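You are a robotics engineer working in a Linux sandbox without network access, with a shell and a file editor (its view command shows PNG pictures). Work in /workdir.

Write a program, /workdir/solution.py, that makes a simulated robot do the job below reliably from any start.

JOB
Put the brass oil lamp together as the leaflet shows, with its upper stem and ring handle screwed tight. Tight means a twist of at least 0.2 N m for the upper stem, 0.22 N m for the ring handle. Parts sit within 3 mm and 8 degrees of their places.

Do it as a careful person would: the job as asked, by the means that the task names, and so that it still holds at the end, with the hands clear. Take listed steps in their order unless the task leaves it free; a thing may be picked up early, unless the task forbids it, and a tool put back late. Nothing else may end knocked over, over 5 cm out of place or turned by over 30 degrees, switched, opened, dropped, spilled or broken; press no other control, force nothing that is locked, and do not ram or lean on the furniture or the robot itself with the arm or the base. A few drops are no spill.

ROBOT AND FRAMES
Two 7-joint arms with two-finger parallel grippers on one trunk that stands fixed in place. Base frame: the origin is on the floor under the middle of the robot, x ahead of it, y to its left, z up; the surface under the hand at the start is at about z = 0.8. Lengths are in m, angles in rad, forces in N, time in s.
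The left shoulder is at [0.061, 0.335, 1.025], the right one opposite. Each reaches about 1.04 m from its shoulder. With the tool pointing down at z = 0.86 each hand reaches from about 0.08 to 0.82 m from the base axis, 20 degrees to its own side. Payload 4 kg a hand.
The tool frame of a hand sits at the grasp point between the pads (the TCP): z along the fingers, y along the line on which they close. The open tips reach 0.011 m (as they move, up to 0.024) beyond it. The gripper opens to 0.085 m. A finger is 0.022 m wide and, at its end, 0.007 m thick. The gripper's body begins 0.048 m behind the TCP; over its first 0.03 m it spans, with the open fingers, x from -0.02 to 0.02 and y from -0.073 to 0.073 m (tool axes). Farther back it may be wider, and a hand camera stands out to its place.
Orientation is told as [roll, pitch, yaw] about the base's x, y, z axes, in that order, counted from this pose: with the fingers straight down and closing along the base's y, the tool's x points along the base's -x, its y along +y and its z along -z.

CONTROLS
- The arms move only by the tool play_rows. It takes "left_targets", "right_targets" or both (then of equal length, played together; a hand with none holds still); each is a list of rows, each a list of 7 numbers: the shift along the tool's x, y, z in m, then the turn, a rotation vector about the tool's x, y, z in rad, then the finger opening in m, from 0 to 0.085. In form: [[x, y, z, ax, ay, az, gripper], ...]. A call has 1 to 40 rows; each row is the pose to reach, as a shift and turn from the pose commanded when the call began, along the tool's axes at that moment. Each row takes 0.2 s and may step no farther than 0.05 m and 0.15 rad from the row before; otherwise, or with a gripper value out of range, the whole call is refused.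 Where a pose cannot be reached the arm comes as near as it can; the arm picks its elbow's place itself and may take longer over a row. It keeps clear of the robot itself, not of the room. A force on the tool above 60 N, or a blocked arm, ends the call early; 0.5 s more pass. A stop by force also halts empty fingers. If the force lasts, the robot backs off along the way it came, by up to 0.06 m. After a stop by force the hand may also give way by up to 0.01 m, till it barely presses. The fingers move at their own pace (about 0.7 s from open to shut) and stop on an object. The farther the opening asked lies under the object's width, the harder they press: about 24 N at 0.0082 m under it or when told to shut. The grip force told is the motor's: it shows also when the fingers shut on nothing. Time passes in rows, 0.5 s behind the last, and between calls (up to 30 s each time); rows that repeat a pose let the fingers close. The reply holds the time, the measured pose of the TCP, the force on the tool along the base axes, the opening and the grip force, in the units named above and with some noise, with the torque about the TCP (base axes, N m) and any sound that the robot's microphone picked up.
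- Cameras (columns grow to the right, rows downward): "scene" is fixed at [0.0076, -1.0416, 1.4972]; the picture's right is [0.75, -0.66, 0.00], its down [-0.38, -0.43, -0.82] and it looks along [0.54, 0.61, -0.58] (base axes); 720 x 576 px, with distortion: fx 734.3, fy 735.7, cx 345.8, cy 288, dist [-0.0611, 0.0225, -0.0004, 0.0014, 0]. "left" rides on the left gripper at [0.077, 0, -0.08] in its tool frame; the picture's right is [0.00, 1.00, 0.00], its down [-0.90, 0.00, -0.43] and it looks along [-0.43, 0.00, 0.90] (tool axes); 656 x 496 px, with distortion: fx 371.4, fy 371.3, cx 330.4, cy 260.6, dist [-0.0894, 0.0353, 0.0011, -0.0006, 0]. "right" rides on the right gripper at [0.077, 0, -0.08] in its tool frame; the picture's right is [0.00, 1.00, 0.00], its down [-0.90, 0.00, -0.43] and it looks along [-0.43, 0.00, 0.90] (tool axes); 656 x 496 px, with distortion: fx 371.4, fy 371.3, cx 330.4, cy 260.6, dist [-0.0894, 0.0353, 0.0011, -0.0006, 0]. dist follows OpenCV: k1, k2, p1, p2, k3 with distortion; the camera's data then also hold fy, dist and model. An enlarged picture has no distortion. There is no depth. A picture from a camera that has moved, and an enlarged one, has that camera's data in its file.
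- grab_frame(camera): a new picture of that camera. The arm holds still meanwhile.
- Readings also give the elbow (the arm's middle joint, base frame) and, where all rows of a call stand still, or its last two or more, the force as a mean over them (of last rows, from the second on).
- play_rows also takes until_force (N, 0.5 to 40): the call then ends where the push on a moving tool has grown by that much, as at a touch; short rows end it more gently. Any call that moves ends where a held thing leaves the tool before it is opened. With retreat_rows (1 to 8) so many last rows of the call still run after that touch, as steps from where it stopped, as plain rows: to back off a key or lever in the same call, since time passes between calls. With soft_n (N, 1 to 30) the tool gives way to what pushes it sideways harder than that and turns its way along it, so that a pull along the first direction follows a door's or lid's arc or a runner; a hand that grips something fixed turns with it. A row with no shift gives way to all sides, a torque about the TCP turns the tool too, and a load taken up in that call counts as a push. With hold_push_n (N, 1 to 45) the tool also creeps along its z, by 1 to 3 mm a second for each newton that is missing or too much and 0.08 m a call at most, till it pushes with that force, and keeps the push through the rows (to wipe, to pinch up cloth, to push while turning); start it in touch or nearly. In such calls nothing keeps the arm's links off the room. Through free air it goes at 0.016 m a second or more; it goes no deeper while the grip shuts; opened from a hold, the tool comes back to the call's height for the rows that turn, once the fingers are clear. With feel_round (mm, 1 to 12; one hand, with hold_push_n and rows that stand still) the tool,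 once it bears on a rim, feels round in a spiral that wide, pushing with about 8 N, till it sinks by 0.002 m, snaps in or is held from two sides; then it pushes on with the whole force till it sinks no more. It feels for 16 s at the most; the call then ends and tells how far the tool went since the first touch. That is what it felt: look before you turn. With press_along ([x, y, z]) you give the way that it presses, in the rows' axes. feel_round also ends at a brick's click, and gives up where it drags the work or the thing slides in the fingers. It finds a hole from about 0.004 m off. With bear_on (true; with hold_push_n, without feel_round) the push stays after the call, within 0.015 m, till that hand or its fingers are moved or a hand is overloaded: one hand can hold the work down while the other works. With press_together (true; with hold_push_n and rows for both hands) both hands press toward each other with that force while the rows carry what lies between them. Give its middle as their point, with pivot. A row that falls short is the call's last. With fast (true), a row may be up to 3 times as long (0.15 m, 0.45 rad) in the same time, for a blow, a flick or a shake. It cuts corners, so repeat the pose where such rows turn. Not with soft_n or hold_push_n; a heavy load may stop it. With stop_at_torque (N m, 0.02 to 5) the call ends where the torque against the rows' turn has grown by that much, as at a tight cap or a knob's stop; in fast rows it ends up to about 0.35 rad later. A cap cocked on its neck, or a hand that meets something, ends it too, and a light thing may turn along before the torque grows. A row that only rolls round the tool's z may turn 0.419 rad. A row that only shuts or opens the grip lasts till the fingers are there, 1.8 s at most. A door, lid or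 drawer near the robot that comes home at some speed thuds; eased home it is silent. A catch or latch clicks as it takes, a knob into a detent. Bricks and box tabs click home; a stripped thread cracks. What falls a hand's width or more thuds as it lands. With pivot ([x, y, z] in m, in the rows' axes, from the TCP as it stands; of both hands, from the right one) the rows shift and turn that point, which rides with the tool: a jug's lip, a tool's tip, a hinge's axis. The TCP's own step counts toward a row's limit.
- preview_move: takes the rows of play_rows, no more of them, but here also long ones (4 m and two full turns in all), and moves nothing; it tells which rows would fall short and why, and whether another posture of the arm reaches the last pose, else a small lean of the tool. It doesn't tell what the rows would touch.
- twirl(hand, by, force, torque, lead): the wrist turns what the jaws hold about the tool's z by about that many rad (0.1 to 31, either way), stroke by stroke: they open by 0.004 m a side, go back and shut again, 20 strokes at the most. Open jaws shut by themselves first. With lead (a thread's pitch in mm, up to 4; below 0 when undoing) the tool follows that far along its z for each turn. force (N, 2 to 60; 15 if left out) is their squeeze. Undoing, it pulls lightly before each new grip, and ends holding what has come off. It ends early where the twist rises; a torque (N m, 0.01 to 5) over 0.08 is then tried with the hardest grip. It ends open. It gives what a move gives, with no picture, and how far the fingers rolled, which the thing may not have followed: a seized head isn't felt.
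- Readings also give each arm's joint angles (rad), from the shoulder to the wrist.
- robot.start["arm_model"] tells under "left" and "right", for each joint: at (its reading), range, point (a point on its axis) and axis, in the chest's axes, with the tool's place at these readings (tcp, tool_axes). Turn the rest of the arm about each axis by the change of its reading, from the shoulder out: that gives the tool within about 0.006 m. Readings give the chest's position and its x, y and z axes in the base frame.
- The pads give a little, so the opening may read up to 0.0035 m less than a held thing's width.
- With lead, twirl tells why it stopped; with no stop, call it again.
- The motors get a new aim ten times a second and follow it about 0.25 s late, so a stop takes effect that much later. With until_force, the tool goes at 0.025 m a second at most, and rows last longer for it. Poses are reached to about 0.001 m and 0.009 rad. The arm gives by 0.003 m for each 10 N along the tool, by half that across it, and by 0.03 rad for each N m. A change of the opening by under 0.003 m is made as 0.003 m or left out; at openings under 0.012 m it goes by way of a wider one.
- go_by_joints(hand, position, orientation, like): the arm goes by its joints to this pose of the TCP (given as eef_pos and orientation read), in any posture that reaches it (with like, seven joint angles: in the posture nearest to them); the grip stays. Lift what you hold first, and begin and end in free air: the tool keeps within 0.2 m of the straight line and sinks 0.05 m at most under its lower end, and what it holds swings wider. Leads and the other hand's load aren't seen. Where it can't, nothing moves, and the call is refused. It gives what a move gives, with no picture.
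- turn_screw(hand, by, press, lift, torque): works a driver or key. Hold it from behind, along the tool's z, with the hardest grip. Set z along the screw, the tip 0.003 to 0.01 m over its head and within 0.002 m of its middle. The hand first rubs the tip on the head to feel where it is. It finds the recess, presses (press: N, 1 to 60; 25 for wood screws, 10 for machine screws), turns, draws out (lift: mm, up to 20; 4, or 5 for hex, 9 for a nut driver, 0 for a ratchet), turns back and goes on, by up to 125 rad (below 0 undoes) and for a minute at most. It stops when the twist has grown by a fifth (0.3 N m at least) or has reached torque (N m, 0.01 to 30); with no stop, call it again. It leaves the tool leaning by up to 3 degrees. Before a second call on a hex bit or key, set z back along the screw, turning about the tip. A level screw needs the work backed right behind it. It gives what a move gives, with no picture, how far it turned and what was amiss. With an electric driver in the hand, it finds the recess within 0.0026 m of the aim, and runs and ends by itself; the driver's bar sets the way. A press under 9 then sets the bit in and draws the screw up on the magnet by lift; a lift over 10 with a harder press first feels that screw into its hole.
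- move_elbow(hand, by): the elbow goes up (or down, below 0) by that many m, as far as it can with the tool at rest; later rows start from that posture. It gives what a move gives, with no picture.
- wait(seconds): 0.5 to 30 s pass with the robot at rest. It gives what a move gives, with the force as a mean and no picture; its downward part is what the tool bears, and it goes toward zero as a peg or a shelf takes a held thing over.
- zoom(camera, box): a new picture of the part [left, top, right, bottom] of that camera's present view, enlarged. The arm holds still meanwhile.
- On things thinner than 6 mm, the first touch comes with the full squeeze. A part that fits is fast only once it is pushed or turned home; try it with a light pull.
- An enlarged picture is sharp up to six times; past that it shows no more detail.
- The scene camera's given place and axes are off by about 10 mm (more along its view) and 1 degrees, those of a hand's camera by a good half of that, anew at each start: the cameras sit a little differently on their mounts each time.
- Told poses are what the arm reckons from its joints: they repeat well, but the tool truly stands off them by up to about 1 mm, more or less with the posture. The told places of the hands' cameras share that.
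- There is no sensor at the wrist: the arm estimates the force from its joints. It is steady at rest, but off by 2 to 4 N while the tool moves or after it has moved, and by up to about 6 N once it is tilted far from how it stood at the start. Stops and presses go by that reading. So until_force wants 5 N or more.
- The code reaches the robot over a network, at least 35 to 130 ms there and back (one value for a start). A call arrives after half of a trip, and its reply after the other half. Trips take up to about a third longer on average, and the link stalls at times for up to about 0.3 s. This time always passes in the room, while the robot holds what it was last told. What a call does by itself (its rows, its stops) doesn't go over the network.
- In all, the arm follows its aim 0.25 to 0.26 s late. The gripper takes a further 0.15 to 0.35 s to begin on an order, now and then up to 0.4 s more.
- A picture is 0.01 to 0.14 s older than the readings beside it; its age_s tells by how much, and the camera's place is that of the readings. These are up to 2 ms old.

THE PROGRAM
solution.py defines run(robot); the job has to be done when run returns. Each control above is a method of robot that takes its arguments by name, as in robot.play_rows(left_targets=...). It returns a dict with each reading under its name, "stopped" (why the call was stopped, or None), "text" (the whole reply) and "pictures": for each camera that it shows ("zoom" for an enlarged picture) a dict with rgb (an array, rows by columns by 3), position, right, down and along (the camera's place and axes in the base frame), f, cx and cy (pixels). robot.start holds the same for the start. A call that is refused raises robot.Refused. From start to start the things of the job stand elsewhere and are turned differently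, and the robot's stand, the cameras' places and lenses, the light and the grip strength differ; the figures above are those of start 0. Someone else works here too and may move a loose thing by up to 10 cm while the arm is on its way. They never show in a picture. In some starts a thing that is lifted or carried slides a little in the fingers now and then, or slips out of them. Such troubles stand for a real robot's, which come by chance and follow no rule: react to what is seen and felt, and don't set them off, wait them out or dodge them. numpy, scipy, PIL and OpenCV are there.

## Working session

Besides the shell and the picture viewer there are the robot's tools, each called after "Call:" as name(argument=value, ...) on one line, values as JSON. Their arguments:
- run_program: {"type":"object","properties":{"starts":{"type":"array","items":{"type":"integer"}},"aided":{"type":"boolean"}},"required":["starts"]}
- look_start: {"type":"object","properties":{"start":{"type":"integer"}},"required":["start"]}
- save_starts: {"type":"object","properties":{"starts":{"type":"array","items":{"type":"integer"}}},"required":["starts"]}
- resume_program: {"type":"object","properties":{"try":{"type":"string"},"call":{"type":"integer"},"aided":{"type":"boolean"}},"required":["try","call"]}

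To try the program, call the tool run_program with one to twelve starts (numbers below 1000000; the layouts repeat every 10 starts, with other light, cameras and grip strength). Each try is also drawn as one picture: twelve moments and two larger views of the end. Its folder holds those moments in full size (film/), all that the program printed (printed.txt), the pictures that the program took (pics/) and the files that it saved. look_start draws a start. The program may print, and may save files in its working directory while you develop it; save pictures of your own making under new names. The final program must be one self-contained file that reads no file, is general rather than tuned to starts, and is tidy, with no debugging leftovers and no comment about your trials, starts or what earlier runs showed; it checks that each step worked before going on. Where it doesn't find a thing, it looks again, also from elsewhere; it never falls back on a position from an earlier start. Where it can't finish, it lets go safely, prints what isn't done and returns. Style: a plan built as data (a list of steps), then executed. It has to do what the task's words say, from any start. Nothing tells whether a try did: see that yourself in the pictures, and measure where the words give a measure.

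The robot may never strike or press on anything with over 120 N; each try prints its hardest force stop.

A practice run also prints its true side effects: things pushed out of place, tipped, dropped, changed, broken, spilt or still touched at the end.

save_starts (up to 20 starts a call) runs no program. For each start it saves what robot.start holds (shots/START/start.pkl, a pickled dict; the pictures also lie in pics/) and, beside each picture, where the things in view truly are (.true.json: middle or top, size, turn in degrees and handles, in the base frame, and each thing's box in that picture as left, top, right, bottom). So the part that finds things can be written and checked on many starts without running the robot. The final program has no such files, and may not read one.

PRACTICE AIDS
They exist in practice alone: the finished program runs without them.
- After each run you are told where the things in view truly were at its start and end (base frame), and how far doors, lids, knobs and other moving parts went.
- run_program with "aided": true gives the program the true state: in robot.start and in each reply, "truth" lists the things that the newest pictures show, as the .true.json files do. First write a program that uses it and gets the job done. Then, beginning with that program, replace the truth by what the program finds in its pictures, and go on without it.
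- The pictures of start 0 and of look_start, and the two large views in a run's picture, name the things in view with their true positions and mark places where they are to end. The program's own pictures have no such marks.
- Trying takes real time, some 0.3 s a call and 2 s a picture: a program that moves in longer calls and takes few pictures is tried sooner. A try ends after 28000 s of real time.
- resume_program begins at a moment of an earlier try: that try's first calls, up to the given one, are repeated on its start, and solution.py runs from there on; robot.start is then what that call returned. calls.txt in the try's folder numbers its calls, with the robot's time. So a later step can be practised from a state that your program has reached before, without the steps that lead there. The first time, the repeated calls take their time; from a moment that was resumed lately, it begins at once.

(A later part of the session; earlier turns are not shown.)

```bash
cd /workdir && ls && wc -l src/* && cat lg.sh raw.sh && ls runs | tail -15
```

```text
__pycache__
build.sh
dev.py
lg.py
lg.sh
mont.py
pics
raw.sh
runs
shots
solution.py
src
start0
tmp
truths.py
xb.sh
    92 src/a_math.py
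    78 src/b_shapes.py
   174 src/c_parts.py
    62 src/d_view.py
   152 src/e_fit.py
    97 src/f_chain.py
   149 src/g_arm.py
   206 src/h_bench.py
   209 src/i_survey.py
   232 src/j_find.py
   235 src/k_grasp.py
    75 src/l_moves.py
   145 src/m_look.py
   328 src/n_handle.py
    57 src/o_place.py
   215 src/p_steps.py
    66 src/q_run.py
    91 src/x_dev.py
  2663 total
#!/bin/bash
# lg.sh RUN [pattern to drop]: the notes of a run
grep -E '^#|TEXT|^R' /workdir/runs/$1/log.txt | grep -v "rated\|check wick\|brassiness${2:+\|$2}" | sed 's/ cpu[0-9]*//; s/  */ /g' | cut -c1-${W:-190}
#!/bin/bash
# raw.sh RUN [first last]: the calls of a run, short
awk -v a=${2:-0} -v b=${3:-99999} '{n=($1=="#")?$2:(($1+0>0)?$1:n)} n>=a && n<=b' /workdir/runs/$1/log.txt | grep -v "zoom\|rated" | sed 's/play_rows //; s/  */ /g; s/stopped in row \([0-9]*\).*/STOP\1/; s/ cpu[0-9]*//; s/{.stop_at_torque.: /{/; s/-0\. /0. /g; s/\[ *0. 0. 0. 0. 0. 0. /[g/' | cut -c1-${W:-150}
043_start51
044_start51
045_start51
046_start51
047_start51
048_start60
048_start61
048_start62
048_start63
048_start64
048_start65
048_start66
048_start67
048_start68
048_start69
```

```bash
cd /workdir && cat src/p_steps.py src/q_run.py
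```

```text
# ---------------------------------------------------------------- the steps

BAR_LEAD = 4 * DEG  # tightening the ring handle draws the bar round by about this much


def best_transfer(bench, arms, thing, holds, goals, best=None):
    """The best way for either arm to take a thing to one of these goals, if it is better than the one given."""
    for arm in sorted(arms.values(), key=lambda arm: -SIDE[arm.hand] * thing.middle[1]):
        best = plan_transfer(bench, arm, thing, holds, goals, best.cost - 0.3 if best else np.inf) or best
    note("plan", thing.kind.name, len(holds.turns), len(goals), describe(best))  # dev
    return best


def put_away(bench, arm):
    """Puts down what an arm holds: where it came from or at a free place."""
    for goal in itertools.chain([Goal(arm.origin[None], 0.035)], table_goals(bench, arm.load)):
        stance = stance_with_load(bench, arm, goal)
        if stance:
            return set_down(bench, arm, stance)
    raise Trouble(f"there is no place to put down the {arm.load.kind.name}")


def put_straight_down(bench, arm):
    """Lowers what an arm holds till it touches something, and lets go."""
    start = arm.T
    creep(arm, shifted(start, (bench.table - arm.load.corners[:, 2].min()) * UP), 3 * MM, 7)
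    arm.load = None
    arm.fingers(arm.gap + 10 * MM)
    arm.line(shifted(arm.T, (start - arm.T)[:3, 3]))


def set_aside(bench, arms, thing):
    """Moves a thing to a free place, as upright as one grip can get it, and looks how it lies; tells whether there was a way."""
    goals = list(table_goals(bench, thing))
    transfer = best_transfer(bench, arms, thing, grasps(thing.kind, rough=True), goals)
    if not transfer or transfer.place.part[2, 2] < 0.9:
        transfer = best_transfer(bench, arms, thing, pinches(thing), goals, transfer)
    if transfer:
        pick(bench, transfer)
        set_down(bench, transfer.arm, transfer.place)
        find_again(bench, arms, thing)
    return bool(transfer)


def take(bench, arms, kind, goal):
    """Gets a part into a hand that can put it at a goal; gives that arm and its stance.

    Where no grip serves, the part is first laid down more handily, or its neighbours are moved away.
    """
    for arm in (arm for arm in arms.values() if arm.load):
        stance = arm.load.kind is kind and stance_with_load(bench, arm, goal)
        if stance:
            return arm, stance
        put_away(bench, arm)
    for _ in range(4):
        things = sorted((thing for thing in bench.loose if thing.kind is kind), key=lambda thing: -thing.middle[2])
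        if not things:
            raise Trouble(f"the {kind.name} is not to be seen")
        for thing in things:
            transfer = best_transfer(bench, arms, thing, grasps(kind), [goal])
            if transfer:
                pick(bench, transfer)
                return transfer.arm, transfer.place
        away = {other: reach_of(other, things[0].middle) for other in bench.loose if other.kind not in (kind, FOOT, SHADE)}
        neighbours = sorted((other for other in away if away[other] < 0.09), key=away.get)
        if not any(set_aside(bench, arms, thing) for thing in things + neighbours):
            break
    raise Trouble(f"there is no way to bring the {kind.name} to its place")


def stand(bench, arms, step):
    """Stands the foot where a hand can come straight down on the finished lamp."""
    foot = bench.part(FOOT)
    bench.spot = lamp_spot(bench, arms)
    note("spot", bench.spot / MM, foot.T[:3, 3] / MM, bench.edge)  # dev
    for arm in arms.values():
        choose_rest(bench, arm, bench.spot)
    for thing in bench.loose:
        if thing is not foot and reach_of(thing, bench.spot) < FOOT_ROOM and not set_aside(bench, arms, thing):
            raise Trouble(f"the {thing.kind.name} cannot be moved out of the foot's way")
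    arm, stance = take(bench, arms, FOOT, Goal(shifted(YAWS, bench.spot), 0.035))
    set_down(bench, arm, stance)
    foot.T = pose(p=foot.T[:3, 3])
    check_seats(bench, arms, [foot])
    return foot


def seats(bench, step):
    """The poses in which a step's part may end."""
    host = bench.part(step.host)
    turns = look_alikes(SHADE) if step.kind is SHADE else YAWS
    if step.kind is BAR:
        turns = spin(heading(bench.part(FONT).T) + BAR_LEAD - heading(host.T)) @ look_alikes(FONT)
    return host.T @ shifted(turns, np.array(step.seat) * MM)


def nearest_seat(bench, step, T):
    poses = seats(bench, step)
    return poses[np.argmax((poses[:, :3, :3] * T[:3, :3]).sum((1, 2)))]


def insert(bench, arm, stance, step):
    """Takes aim with the part that is held over its seat and slides it in; where it meets the rim, it aims a little aside."""
    thing, depth, misses = arm.load, step.depth * MM, 0
    for _ in range(8):
        mouth = nearest_seat(bench, step, stance.part)[:3, 3] + depth * UP
        arm.line(showing_pose(bench, arm, mouth))
        change = sight(bench, arm, bench.part(step.host), mouth)
        if change is None:
            break
        if departure(stance.part, thing, stance.tool @ arm.hold) > 5 * MM:
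            raise Trouble(f"the {thing.kind.name} has slid in the fingers")
        if change < 2.5 * MM:
            aside = 0.8 * MM * np.sqrt(misses) * rot(2.4 * misses * UP) @ EX
            if slide_in(arm, stance, shifted(nearest_seat(bench, step, stance.part), aside) @ inv(arm.hold), depth, step.short * MM):
                return
            withdraw(arm)
            misses += 1
    put_away(bench, arm)
    raise Trouble(f"the {thing.kind.name} could not be brought into its seat")


def slot_reach(bench, arms, bars):
    """For each pose of the bar, a cost for how awkwardly the arm on the shades' side gets to its two slots."""
    arm = arms["left" if sum(thing.T[1, 3] for thing in bench.things if thing.kind is SHADE) > 0 else "right"]
    tools = tool_pose([[(x, 0, 0.095)] for x in (SLOT_RADIUS, -SLOT_RADIUS)], np.array([90, -90]) * DEG, 30 * DEG)
    costs = arm.chain.postures((bars[:, None, None] @ tools).reshape(-1, 4, 4))[1].reshape(len(bars), 2, -1).min(2)
    note("slots", arm.hand, costs.ravel(), [heading(T) / DEG for T in bars])  # dev
    return 2 * np.minimum(costs, 3).sum(1)


def mount(bench, arms, step):
    """Slides a part over its rod or into its socket and lets it settle."""
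    poses = seats(bench, step)
    later = slot_reach(bench, arms, poses) if step.kind is BAR else 0.0
    arm, stance = take(bench, arms, step.kind, Goal(poses, (step.depth + 14) * MM, lambda tools: poor_sight(tools) + later))
    thing = arm.load
    carry(bench, arm, stance)
    with contextlib.suppress(Slip):
        insert(bench, arm, stance, step)
    thing.T, thing.host, thing.lost = nearest_seat(bench, step, stance.part), bench.part(step.host), False
    let_go(arm)
    bench.done[step] = thing
    check_seats(bench, arms, [thing])
    return thing


def screw(bench, arms, step):
    """Screws a part that stands on its thread tight, with the hand coming straight down on it."""
    thing, thread = bench.part(step.kind), step.thread
    hold, goal = pose(TOOL_DOWN, thread.height * MM * UP), Goal(thing.T @ look_alikes(thing.kind), 0.0)
    options = [(Stances(bench, arm, thing, goal, hold[None], [thread.span * MM]).best(0), arm) for arm in arms.values()]
    stance, arm = min((option for option in options if option[0]), key=lambda option: option[0].cost, default=(None, None))
    if not stance:
        raise Trouble(f"no hand can come down on the {thing.kind.name}")
    note("screw", arm.hand, stance.cost, stance.q_back)  # dev
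    reach_round(bench, arm, thing, stance, [arm, arm.other], 2 * MM)
    if thread.steadied:
        steady_font(bench, arm.other)
    start, seat = arm.T, apply(thing.host.T, np.array(step.seat) * MM)
    tight = Winder(arm, thread, seat).wind_home()
    turned = spin(heading(arm.T @ inv(start)) if thing.kind.turns else 0.0)
    thing.T = shifted(pose(thing.T[:3, :3]) @ turned, seat)
    withdraw(arm.other)
    withdraw(arm)
    if not tight:
        raise Trouble(f"the {thing.kind.name} does not get tight")
    check_seats(bench, arms, [thing])
    return thing


def finish(bench, arms, step):
    """Takes the hands away and checks the parts that nothing holds down."""
    for arm in arms.values():
        get_ready(bench, arm)
    check_seats(bench, arms, [thing for thing in bench.things if thing.kind in (WICK, BAR, RING, SHADE)])


@dataclass(eq=False)
class Step:
    """One thing to do. Lengths are in mm.

    seat: where the part ends in its host's frame; depth: how far it slides to get there; short: how high over it the fingers open.
    """
    action: callable
    kind: Kind = None
    host: Kind = None
    seat: tuple = None
    depth: float = 0.0
    short: float = 2.0
    thread: Thread = None

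    def __str__(self):
        return self.action.__name__ + (f" the {self.kind.name}" if self.kind else "")


PLAN = [
    Step(stand, FOOT),
    Step(mount, BALUSTER, FOOT, (0, 0, 28), 144),
    Step(mount, PAN, FOOT, (0, 0, 66), 106),
    Step(mount, BEAD, FOOT, (0, 0, 82), 90),
    Step(mount, FONT, FOOT, (0, 0, 100), 72),
    *[Step(mount, WICK, FONT, (x, y, 27.6), 12.4) for x, y in ((58, 0), (-58, 0), (0, 58), (0, -58))],
    Step(mount, LID, FOOT, (0, 0, 140), 32),
    Step(mount, STEM, FOOT, (0, 0, 165), 7, short=-1),
    Step(screw, STEM, seat=(0, 0, 160), thread=Thread(26, 26, 32, 0.4, least_twist=0.2, most_twist=0.42, steadied=True)),
    Step(mount, BAR, STEM, (0, 0, 40), 36),
    Step(mount, COLLAR, STEM, (0, 0, 54.2), 21.8),
    Step(mount, RING, STEM, (0, 0, 71.5), 4.5, short=-2.5),
    Step(screw, RING, seat=(0, 0, 66.2), thread=Thread(6.4, 36, 50, 0.08, least_twist=0.22, most_twist=0.38)),
    *[Step(mount, SHADE, BAR, (x, 0, 3.2), 12.8) for x in (58, -58)],
    Step(finish),
]


# ---------------------------------------------------------------- carrying out the plan

ATTEMPTS = 7


def get_bearings(bench, arms, step):
    """Frees the hands from tight places, and looks for the parts that have gone astray or that a step needs."""
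    for arm in arms.values():
        withdraw(arm)
    lost = bench.drop_lost()
    if lost or step.kind in bench.missing:
        search(bench, arms, lost)


def next_step(bench):
    return next((step for step in PLAN if step not in bench.done), None)


def carry_out(bench, arms):
    """Does the steps in their order; after a setback it goes back to the first one that is not done."""
    setbacks = dict.fromkeys(PLAN, 0)
    while step := next_step(bench):
        try:
            get_bearings(bench, arms, step)
            step = next_step(bench)
            bench.done[step] = step.action(bench, arms, step)
            bench.tried.clear()
            checkpoint("s%d" % PLAN.index(step), (bench, arms))  # dev
        except Trouble as trouble:
            print(f"Setback ({step}): {trouble}")
            note("SETBACK", step, trouble), checkpoint("trouble", (bench, arms))  # dev
            setbacks[step] += 1
            if setbacks[step] == ATTEMPTS:
                raise


def give_up(bench, arms):
    """Puts down what the hands hold and takes them away."""
    for arm in arms.values():
        with contextlib.suppress(Trouble):
            withdraw(arm)
        for unload in (put_away, put_straight_down):
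            with contextlib.suppress(Trouble):
                if arm.load:
                    unload(bench, arm)
        with contextlib.suppress(Trouble):
            if arm.rest is not None:
                make_way(bench, arm)


def run(robot):
    robot = Recorder(robot)  # dev
    bench, readings = Bench(), dict(robot.start)
    arms = {hand: Arm(robot, hand, readings) for hand in HANDS}
    arms["left"].other, arms["right"].other = arms["right"], arms["left"]
    readings.pop("pictures")  # dev
    try:
        survey(bench, arms)
        checkpoint("survey", (bench, arms))  # dev
        carry_out(bench, arms)
        print("The lamp is together.")
    except Trouble as trouble:
        give_up(bench, arms)
        print(f"Gave up: {trouble}. Not done: {'; '.join(str(step) for step in PLAN if step not in bench.done)}.")
```

```bash
cd /workdir && cat src/n_handle.py
```

```text
# ---------------------------------------------------------------- measuring parts in the hand and on the lamp

SWELL = 0.3 * MM
IN_HAND = (1.5 * MM, 0.4 * MM, 1.5 * MM, 0.015, 0.1, 0.015)
SEATED = (1.5 * MM, 1.5 * MM, 1.5 * MM, 0.04, 0.04, 0.05)
SLIDES = np.array([pose(rot(EY * turn), (x, 0, z)) for x, z, turn in itertools.product((-7 * MM, 0, 7 * MM), (0, 8 * MM), (-0.25, 0, 0.25))])


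def standing(thing, shift=2.5 * MM, rise=1 * MM):
    """A guess at a thing that can only have shifted and turned on its spot."""
    return Guess(*thing.body, (shift, shift, rise, 1e-4, 1e-4, 0.1 if thing.kind.turns else 1e-4), swell=SWELL)


def twists(thing):
    """Poses to which a standing thing may have been turned."""
    turns = np.arange(0.15, np.pi / thing.kind.turns, 0.15) if thing.kind.turns else ()
    return [thing.T @ spin(side * turn) for turn in turns for side in (1, -1)]


def fit_again(guess, starts, views, others, drifts):
    """The guess, or one fitted from another of these starts that the pictures bear out clearly better."""
    best = guess
    for T in starts if guess.support < 0.5 else ():
        other = replace(guess, T=T)
        fit([other], views, others, (5, 3, 1.5, 0.8), drifts)
        best = other if other.support > max(best.support, guess.support + 0.08) and other.shown.sum() > 0.5 * guess.shown.sum() else best
    return best


def departure(before, thing, after):
    """How far a thing's surface has gone from one pose to another, at the most."""
    points = thing.kind.shape.cloud(6 * MM)
    if not thing.kind.turns:
        after = after @ spin(-heading(inv(before) @ after))
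    return np.linalg.norm(apply(after, points) - apply(before, points), axis=1).max()


def sight(bench, arm, host, mouth):
    """Measures with both cameras how the held thing sits in the fingers and where its host stands.

    Gives the larger change, or None if the pictures don't show the thing.
    """
    thing = arm.load
    views = [zoom_on(eye, np.r_[thing.corners, mouth + 0.012 * np.r_[np.eye(3), -np.eye(3)]], 4 * MM) for eye in (arm, arm.other)]
    [keep(v, "sight", kind=thing.kind.name, T=thing.T, tool=arm.T, host=host.kind.name, H=host.T, others=[(t.kind.name, t.T) for t in bench.things if t not in (thing, host)]) for v in views]  # dev
    others, drifts = [*bench.bodies([thing, host]), *fingers_in(views[0])], (0.0, 1.5 * MM)
    held, lamp = Guess(*thing.body, IN_HAND, arm.T, SWELL), standing(host, 1 * MM, 0.7 * MM)
    fit([held, lamp], views, others, (4, 2.5, 1.5, 0.8, 0.5), drifts)
    if min(held.support, lamp.support) < 0.5:
        note("poor sight", held.borne / held.shown, lamp.borne / lamp.shown)  # dev
        held = fit_again(held, arm.T @ SLIDES @ arm.hold, views, [*others, host.body], drifts)
        lamp = fit_again(lamp, twists(host), views, [*others, (held.shape, held.T)], drifts)
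        fit([held, lamp], views, others, (2.5, 1.5, 0.8, 0.5), drifts)
    D = inv(arm.T) @ held.T @ inv(thing.T) @ arm.T  # dev
    note("sight", thing.kind.name, held.borne / held.shown, D[:3, 3] / MM, rotvec(D[:3, :3]) / DEG, "lamp", lamp.borne / lamp.shown, (lamp.shown / MM).round(), (lamp.T - host.T)[:3, 3] / MM, heading(lamp.T @ inv(host.T)) / DEG)  # dev
    if lamp.shown.sum() > 30 * MM and lamp.support < 0.3:
        check_seats(bench, {eye.hand: eye for eye in (arm, arm.other)}, [host])
        raise Trouble(f"the {host.kind.name} is not where it was")
    if not held.clear:
        return None
    stands = lamp.T if lamp.clear else host.T
    change = max(departure(thing.T, thing, held.T), departure(host.T, host, stands))
    arm.hold, thing.T = inv(arm.T) @ held.T, held.T
    bench.slide_lamp((stands - host.T)[:3, 3])
    bench.move(host, stands)
    return change


def astray(bench, arms, things, views):
    """Measures the lamp in these views; gives the things that they don't show in their seats, with how much they show of each."""
    hosts, hands = [thing.host for thing in things], [arm.body for arm in arms.values()]
    shown = [thing for thing in dict.fromkeys([*bench.done.values(), *things]) if thing in things or (thing and thing in hosts)]
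    bearers = [thing for thing in shown if thing in hosts or thing.kind in (FOOT, FONT, BAR)]

    def fitted():
        guesses = {thing: standing(thing, 0.4 * MM) if thing in bearers else Guess(*thing.body, SEATED, swell=SWELL) for thing in shown}
        slid = fit(list(guesses.values()), views, bench.bodies(shown) + hands, (4, 2.5, 1.5, 0.8), 1.5 * MM, 2.5 * MM)
        note("slid", slid / MM)  # dev
        bench.slide_lamp(slid * any(guesses[thing].clear for thing in bearers))
        return guesses

    guesses = fitted()
    for thing in bearers:
        guess = fit_again(guesses[thing], twists(thing), views, bench.bodies([thing]) + hands, 1.5 * MM)
        if guess.clear and departure(thing.T, thing, guess.T) > 3 * MM:
            note("shoved", thing.kind.name, (guess.T - thing.T)[:3, 3] / MM, heading(guess.T @ inv(thing.T)) / DEG)  # dev
            bench.move(thing, guess.T)
            guesses = fitted()
    [keep(v, "check", others=[(t.kind.name, t.T) for t in bench.things], fitted=[(t.kind.name, g.T) for t, g in guesses.items()]) for v in views]  # dev
    doubtful = {}
    for thing, guess in guesses.items():
        off = apply(guess.T, thing.kind.shape.middle) - thing.middle
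        note("check", thing.kind.name, guess.borne / guess.shown, (guess.shown / MM).round(), off / MM, rotvec(guess.T[:3, :3] @ thing.T[:3, :3].T) / DEG)  # dev
        if guess.clear and thing in bearers:
            bench.move(thing, guess.T)
        if thing in things and not (guess.clear and (thing in bearers or np.linalg.norm(off[:2]) < 4 * MM) and abs(off[2]) < 2.8 * MM):
            doubtful[thing] = guess.shown.max()
    return doubtful


def check_seats(bench, arms, needed):
    """Checks that these parts sit on the lamp, and so do the loosely held ones in sight; looks closer where in doubt."""
    things = [thing for thing in bench.things if thing in needed or (thing.host and thing.kind in (WICK, BAR, SHADE))]
    views = [zoom_on(arm, np.concatenate([thing.corners for thing in things]), 15 * MM) for arm in arms.values()]
    sites = {thing: Site(thing.middle, thing.kind.shape.radius + 0.025, [thing.kind])
             for thing, shown in astray(bench, arms, things, views).items() if thing in needed or shown > 45 * MM}
    examine(bench, arms, list(sites.values()))
    for thing, site in sites.items():
        thing.lost = not site.views or bool(astray(bench, arms, [thing], site.views))
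    lost = [thing.kind.name for thing in sites if thing.lost]
    if lost:
        raise Trouble(f"not in its seat: {', '.join(lost)}")


# ---------------------------------------------------------------- taking and putting down

def creep(arm, goal, pace, force):
    """Goes straight to a pose by so much a row; tells whether a touch stopped it."""
    return arm.line(goal, pace, until_force=force)


def withdraw(arm):
    """Draws a hand straight out of a tight place: upward with its load, or else open and the way it came."""
    stance, arm.stance = arm.stance, None
    if stance and arm.load:
        arm.line(shifted(arm.T, (stance.above - arm.T)[2, 3] * UP), 0.008)
    elif stance:
        arm.fingers(stance.opening)
        arm.line(shifted(arm.T, (stance.back - stance.tool)[:3, 3]), 0.012)


def reach_round(bench, arm, thing, stance, eyes, rise):
    """Brings the open fingers round a thing, after a last look at it."""
    if not arm.other.stance:
        make_way(bench, arm.other)
    arm.fingers(stance.opening)
    travel(bench, arm, stance.q_back)
    arm.line(stance.back)
    guess, views = standing(thing, rise=rise), [zoom_on(eye, thing.corners) for eye in eyes]
    [keep(v, "close", kind=thing.kind.name, T=thing.T) for v in views]  # dev
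    guess.slack = (*guess.slack[:5], 0.1 if thing.kind.turns or thing.T[2, 2] < 0.99 else 1e-4)
    fit([guess], views, bench.bodies([thing]) + fingers_in(views[0]), (4, 2.5, 1.5, 0.8), (0.0, 1.5 * MM)[:len(views)])
    change, moved = guess.T @ inv(thing.T), departure(thing.T, thing, guess.T)
    note("pick", thing.kind.name, arm.hand, guess.borne / guess.shown, (guess.shown / MM).round(), (apply(change, thing.middle) - thing.middle) / MM, heading(change) / DEG)  # dev
    if guess.clear:
        bench.move(thing, guess.T)
    elif thing.host:
        check_seats(bench, {eye.hand: eye for eye in eyes}, [thing])
    else:
        thing.lost = True
    if not guess.clear or moved > 6 * MM:
        raise Trouble(f"the {thing.kind.name} is not where it was")
    arm.line(change @ stance.back)
    arm.stance = stance
    if creep(arm, change @ stance.tool, 5 * MM, 12):
        thing.lost = not thing.host
        raise Trouble(f"the fingers met something on the way to the {thing.kind.name}")


def pick(bench, transfer):
    arm, thing, stance = transfer.arm, transfer.thing, transfer.pick
    bench.tried.append((thing.kind, arm.hand, transfer.hold))
    reach_round(bench, arm, thing, stance, [arm], 0.2 * MM)
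    arm.fingers(0)
    note("gripped", arm.gap / MM, transfer.width / MM, arm.read("finger_force"))  # dev
    if abs(arm.gap - transfer.width) > 4.5 * MM:
        thing.lost = True
        raise Trouble(f"the fingers missed the {thing.kind.name}")
    arm.load, arm.hold = thing, inv(stance.tool) @ stance.part
    arm.origin = arm.T @ arm.hold
    withdraw(arm)


def let_go(arm):
    arm.load = None
    withdraw(arm)


def carry(bench, arm, stance):
    make_way(bench, arm.other)
    travel(bench, arm, stance.q_above)
    arm.line(stance.above)


def set_down(bench, arm, stance):
    """Carries the held thing to a place on the table, lowers it till it rests there and lets go."""
    carry(bench, arm, stance)
    arm.stance = stance
    creep(arm, shifted(stance.part @ inv(arm.hold), -1 * MM * UP), 2 * MM, 7)
    arm.load.T = stance.part
    let_go(arm)


def stance_with_load(bench, arm, goal):
    """The best way to put down at a goal what an arm holds, as it holds it; or None."""
    return Stances(bench, arm, arm.load, goal, inv(arm.hold)[None], [arm.gap]).best(0)


# ---------------------------------------------------------------- sliding a part into its seat

def poor_sight(tools):
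    """A cost for tool poses whose camera looks upward, or along the line on which the other hand's camera looks."""
    along = tools[..., :3, :3] @ unit(-CAMERA[:3, 3])
    return ramp(np.abs(along[..., 1]), 0.65, 0.9) + 0.6 * ramp(along[..., 2], -0.1, 0.3)


def showing_pose(bench, arm, mouth):
    """The nearest free pose beside the present one at which the held thing does not hide mouth from the hand's camera."""
    own = np.r_[apply(arm.hold, arm.load.kind.shape.cloud(3 * MM)), finger_shape(round(arm.gap / MM)).cloud(3 * MM)]
    ways = spin(np.arange(12) * np.pi / 6)[:, :3, 0]
    space = Space(bench, arm)
    for T in shifted(arm.T, np.concatenate([[np.zeros(3)], *(ways * r for r in np.arange(0.01, 0.09, 0.006))])):
        local = apply(inv(T), mouth) - CAMERA[:3, 3]
        if angle_between(own - CAMERA[:3, 3], local).min() * np.linalg.norm(local) > 11 * MM:
            path = arm.chain.follow(arm.q, between(arm.T, T, 0.015))
            if path is not None and space.room(path).min() > 5 * MM:
                return T
    return arm.T


def feel_for_mouth(arm):
    """Has a part that bears on the rim of its seat feel round for the way in; tells whether it sank."""
    height = arm.T[2, 3]
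    arm.play(np.zeros((2, 6)), hold_push_n=5, feel_round=3, press_along=(-arm.T[2, :3]).tolist())
    note("felt", (arm.T[2, 3] - height) / MM)  # dev
    return arm.T[2, 3] < height - 2 * MM


def slide_in(arm, stance, tool, depth, short):
    """Lowers the held part by depth towards the tool pose at which it is seated, stopping short of it; tells whether it went in."""
    arm.line(shifted(tool, (depth + 10 * MM) * UP), 0.01)
    arm.stance = stance
    arm.line(shifted(tool, (depth + 4 * MM) * UP), 2 * MM)
    note("over", (arm.T - tool)[:3, 3] / MM - (0, 0, depth / MM + 4))  # dev
    touched = creep(arm, shifted(tool, max(depth - 8 * MM, short) * UP), 1 * MM, 6)
    note("entry", touched, (arm.T - tool)[:3, 3] / MM - (0, 0, depth / MM))  # dev
    if touched and arm.load.kind is SHADE:
        keep(arm.other.zoom(arm.load.T[:3, 3], 0.03), "watch")  # dev
        touched = not feel_for_mouth(arm)
        tool = shifted(tool, (arm.T - tool)[:3, 3] * (1, 1, 0))
    if not touched and (arm.T - tool)[2, 3] > short + 1 * MM:
        touched = creep(arm, shifted(tool, short * UP), 3 * MM if depth > 20 * MM else 1 * MM, 10)
        note("slide", touched, (arm.T - tool)[:3, 3] / MM)  # dev
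    keep(arm.other.zoom(arm.load.middle, 0.04), "watch")  # dev
    return not touched or (arm.T - tool)[2, 3] < min(short + 4 * MM, depth - 4 * MM)


# ---------------------------------------------------------------- screwing

PITCH = 1.25 * MM


@dataclass
class Thread:
    """How a part is screwed. Lengths are in mm, twists in N m.

    width: what the pads hold; span: what the open fingers turn round; height: the TCP's over the part's underside;
    pace: the roll in each row while the part runs free; steadied: whether the other hand holds the font meanwhile.
    """
    width: float
    span: float
    height: float
    pace: float
    least_twist: float
    most_twist: float
    steadied: bool = False


class Winder:
    """A hand that stands over a threaded part with its open fingers round it, and follows it down to its seat."""

    def __init__(self, arm, thread, seat):
        self.arm, self.thread = arm, thread
        self.axis, self.height, self.lowest = arm.T[:2, 3], arm.T[2, 3], seat[2] + thread.height * MM

    def stroke(self, grip, by, pace, limit):
        """Grips, rolls clockwise and opens again; tells whether a twist of limit stopped the roll."""
        arm = self.arm
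        if arm.roll_left < min(by + 0.4, np.pi - 0.3):
            arm.roll(-np.pi, 0.4)
            arm.line(pose(arm.T[:3, :3], (*self.axis, max(self.height, self.lowest))))
        arm.fingers(grip)
        if abs(arm.gap - self.thread.width * MM) > 4.5 * MM:
            raise Trouble("the fingers have lost the part that they turn")
        start = arm.T
        stopped = arm.roll(min(by, arm.roll_left - 0.4), pace, stop_at_torque=limit)
        turned = angle_between(start[:3, 0], arm.T[:3, 0])
        self.height -= PITCH * turned / (2 * np.pi)
        if turned > 2.4:
            self.axis = (start + arm.T)[:2, 3] / 2
        moment, gap, force, z = arm.read("moment")[2], arm.gap, arm.read("finger_force"), arm.T[2, 3]  # dev
        arm.fingers(arm.stance.opening)
        note("wring", by, limit, stopped, turned, "twist", moment - arm.read("moment")[2], self.axis / MM, (z - self.lowest) / MM, (self.height - self.lowest) / MM, gap / MM, force)  # dev
        spy(arm)  # dev
        return stopped

    def holds(self, twist):
        """Gives a short turn with the hardest grip; tells whether the part stood up to this twist."""
        return self.stroke(0.0, 0.6, 0.03, twist)

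    def tighten(self):
        """Turns a seated part as tight as the pads can without harm; tells whether that is well over what is needed."""
        enough, most = self.thread.least_twist + 0.05, self.thread.most_twist
        return self.holds(enough) and (self.holds(most) or self.holds(enough))

    def wind_home(self):
        """Turns the part by half turns with a light grip till it seats, then tightens it; tells whether it got tight."""
        thread = self.thread
        for _ in range(20):
            stopped = self.stroke((thread.width - 3) * MM, np.pi, thread.pace, thread.least_twist + 0.05)
            if self.height - self.lowest < (1.2 if stopped else -0.3) * PITCH and self.tighten():
                return True
        return False


def steady_font(bench, arm):
    """Has a hand hold the font by one of its cups, from the side, so that it does not rattle on its rod."""
    font, width = bench.part(FONT), 18 * MM
    yaws, tilts = np.reshape(np.meshgrid(np.pi + np.arange(-40, 41, 10) * DEG, np.array([80, 90]) * DEG), (2, -1))
    holds = tool_pose((CUP_RADIUS, 0, 29 * MM), yaws, tilts) @ pose(p=(6 * MM - fingertip(width)) * UP)
    stances = Stances(bench, arm, font, Goal(font.T @ look_alikes(FONT), 0.0), holds, [width + 3 * MM] * len(holds))
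    stance = min(filter(None, map(stances.best, range(len(holds)))), key=lambda stance: stance.cost, default=None)
    note("steady", stance and (stance.cost, stance.tool[:3, 2], stance.opening))  # dev
    if stance:
        reach_round(bench, arm, font, stance, [arm], 0.2 * MM)
        arm.fingers(width - 3 * MM)
```

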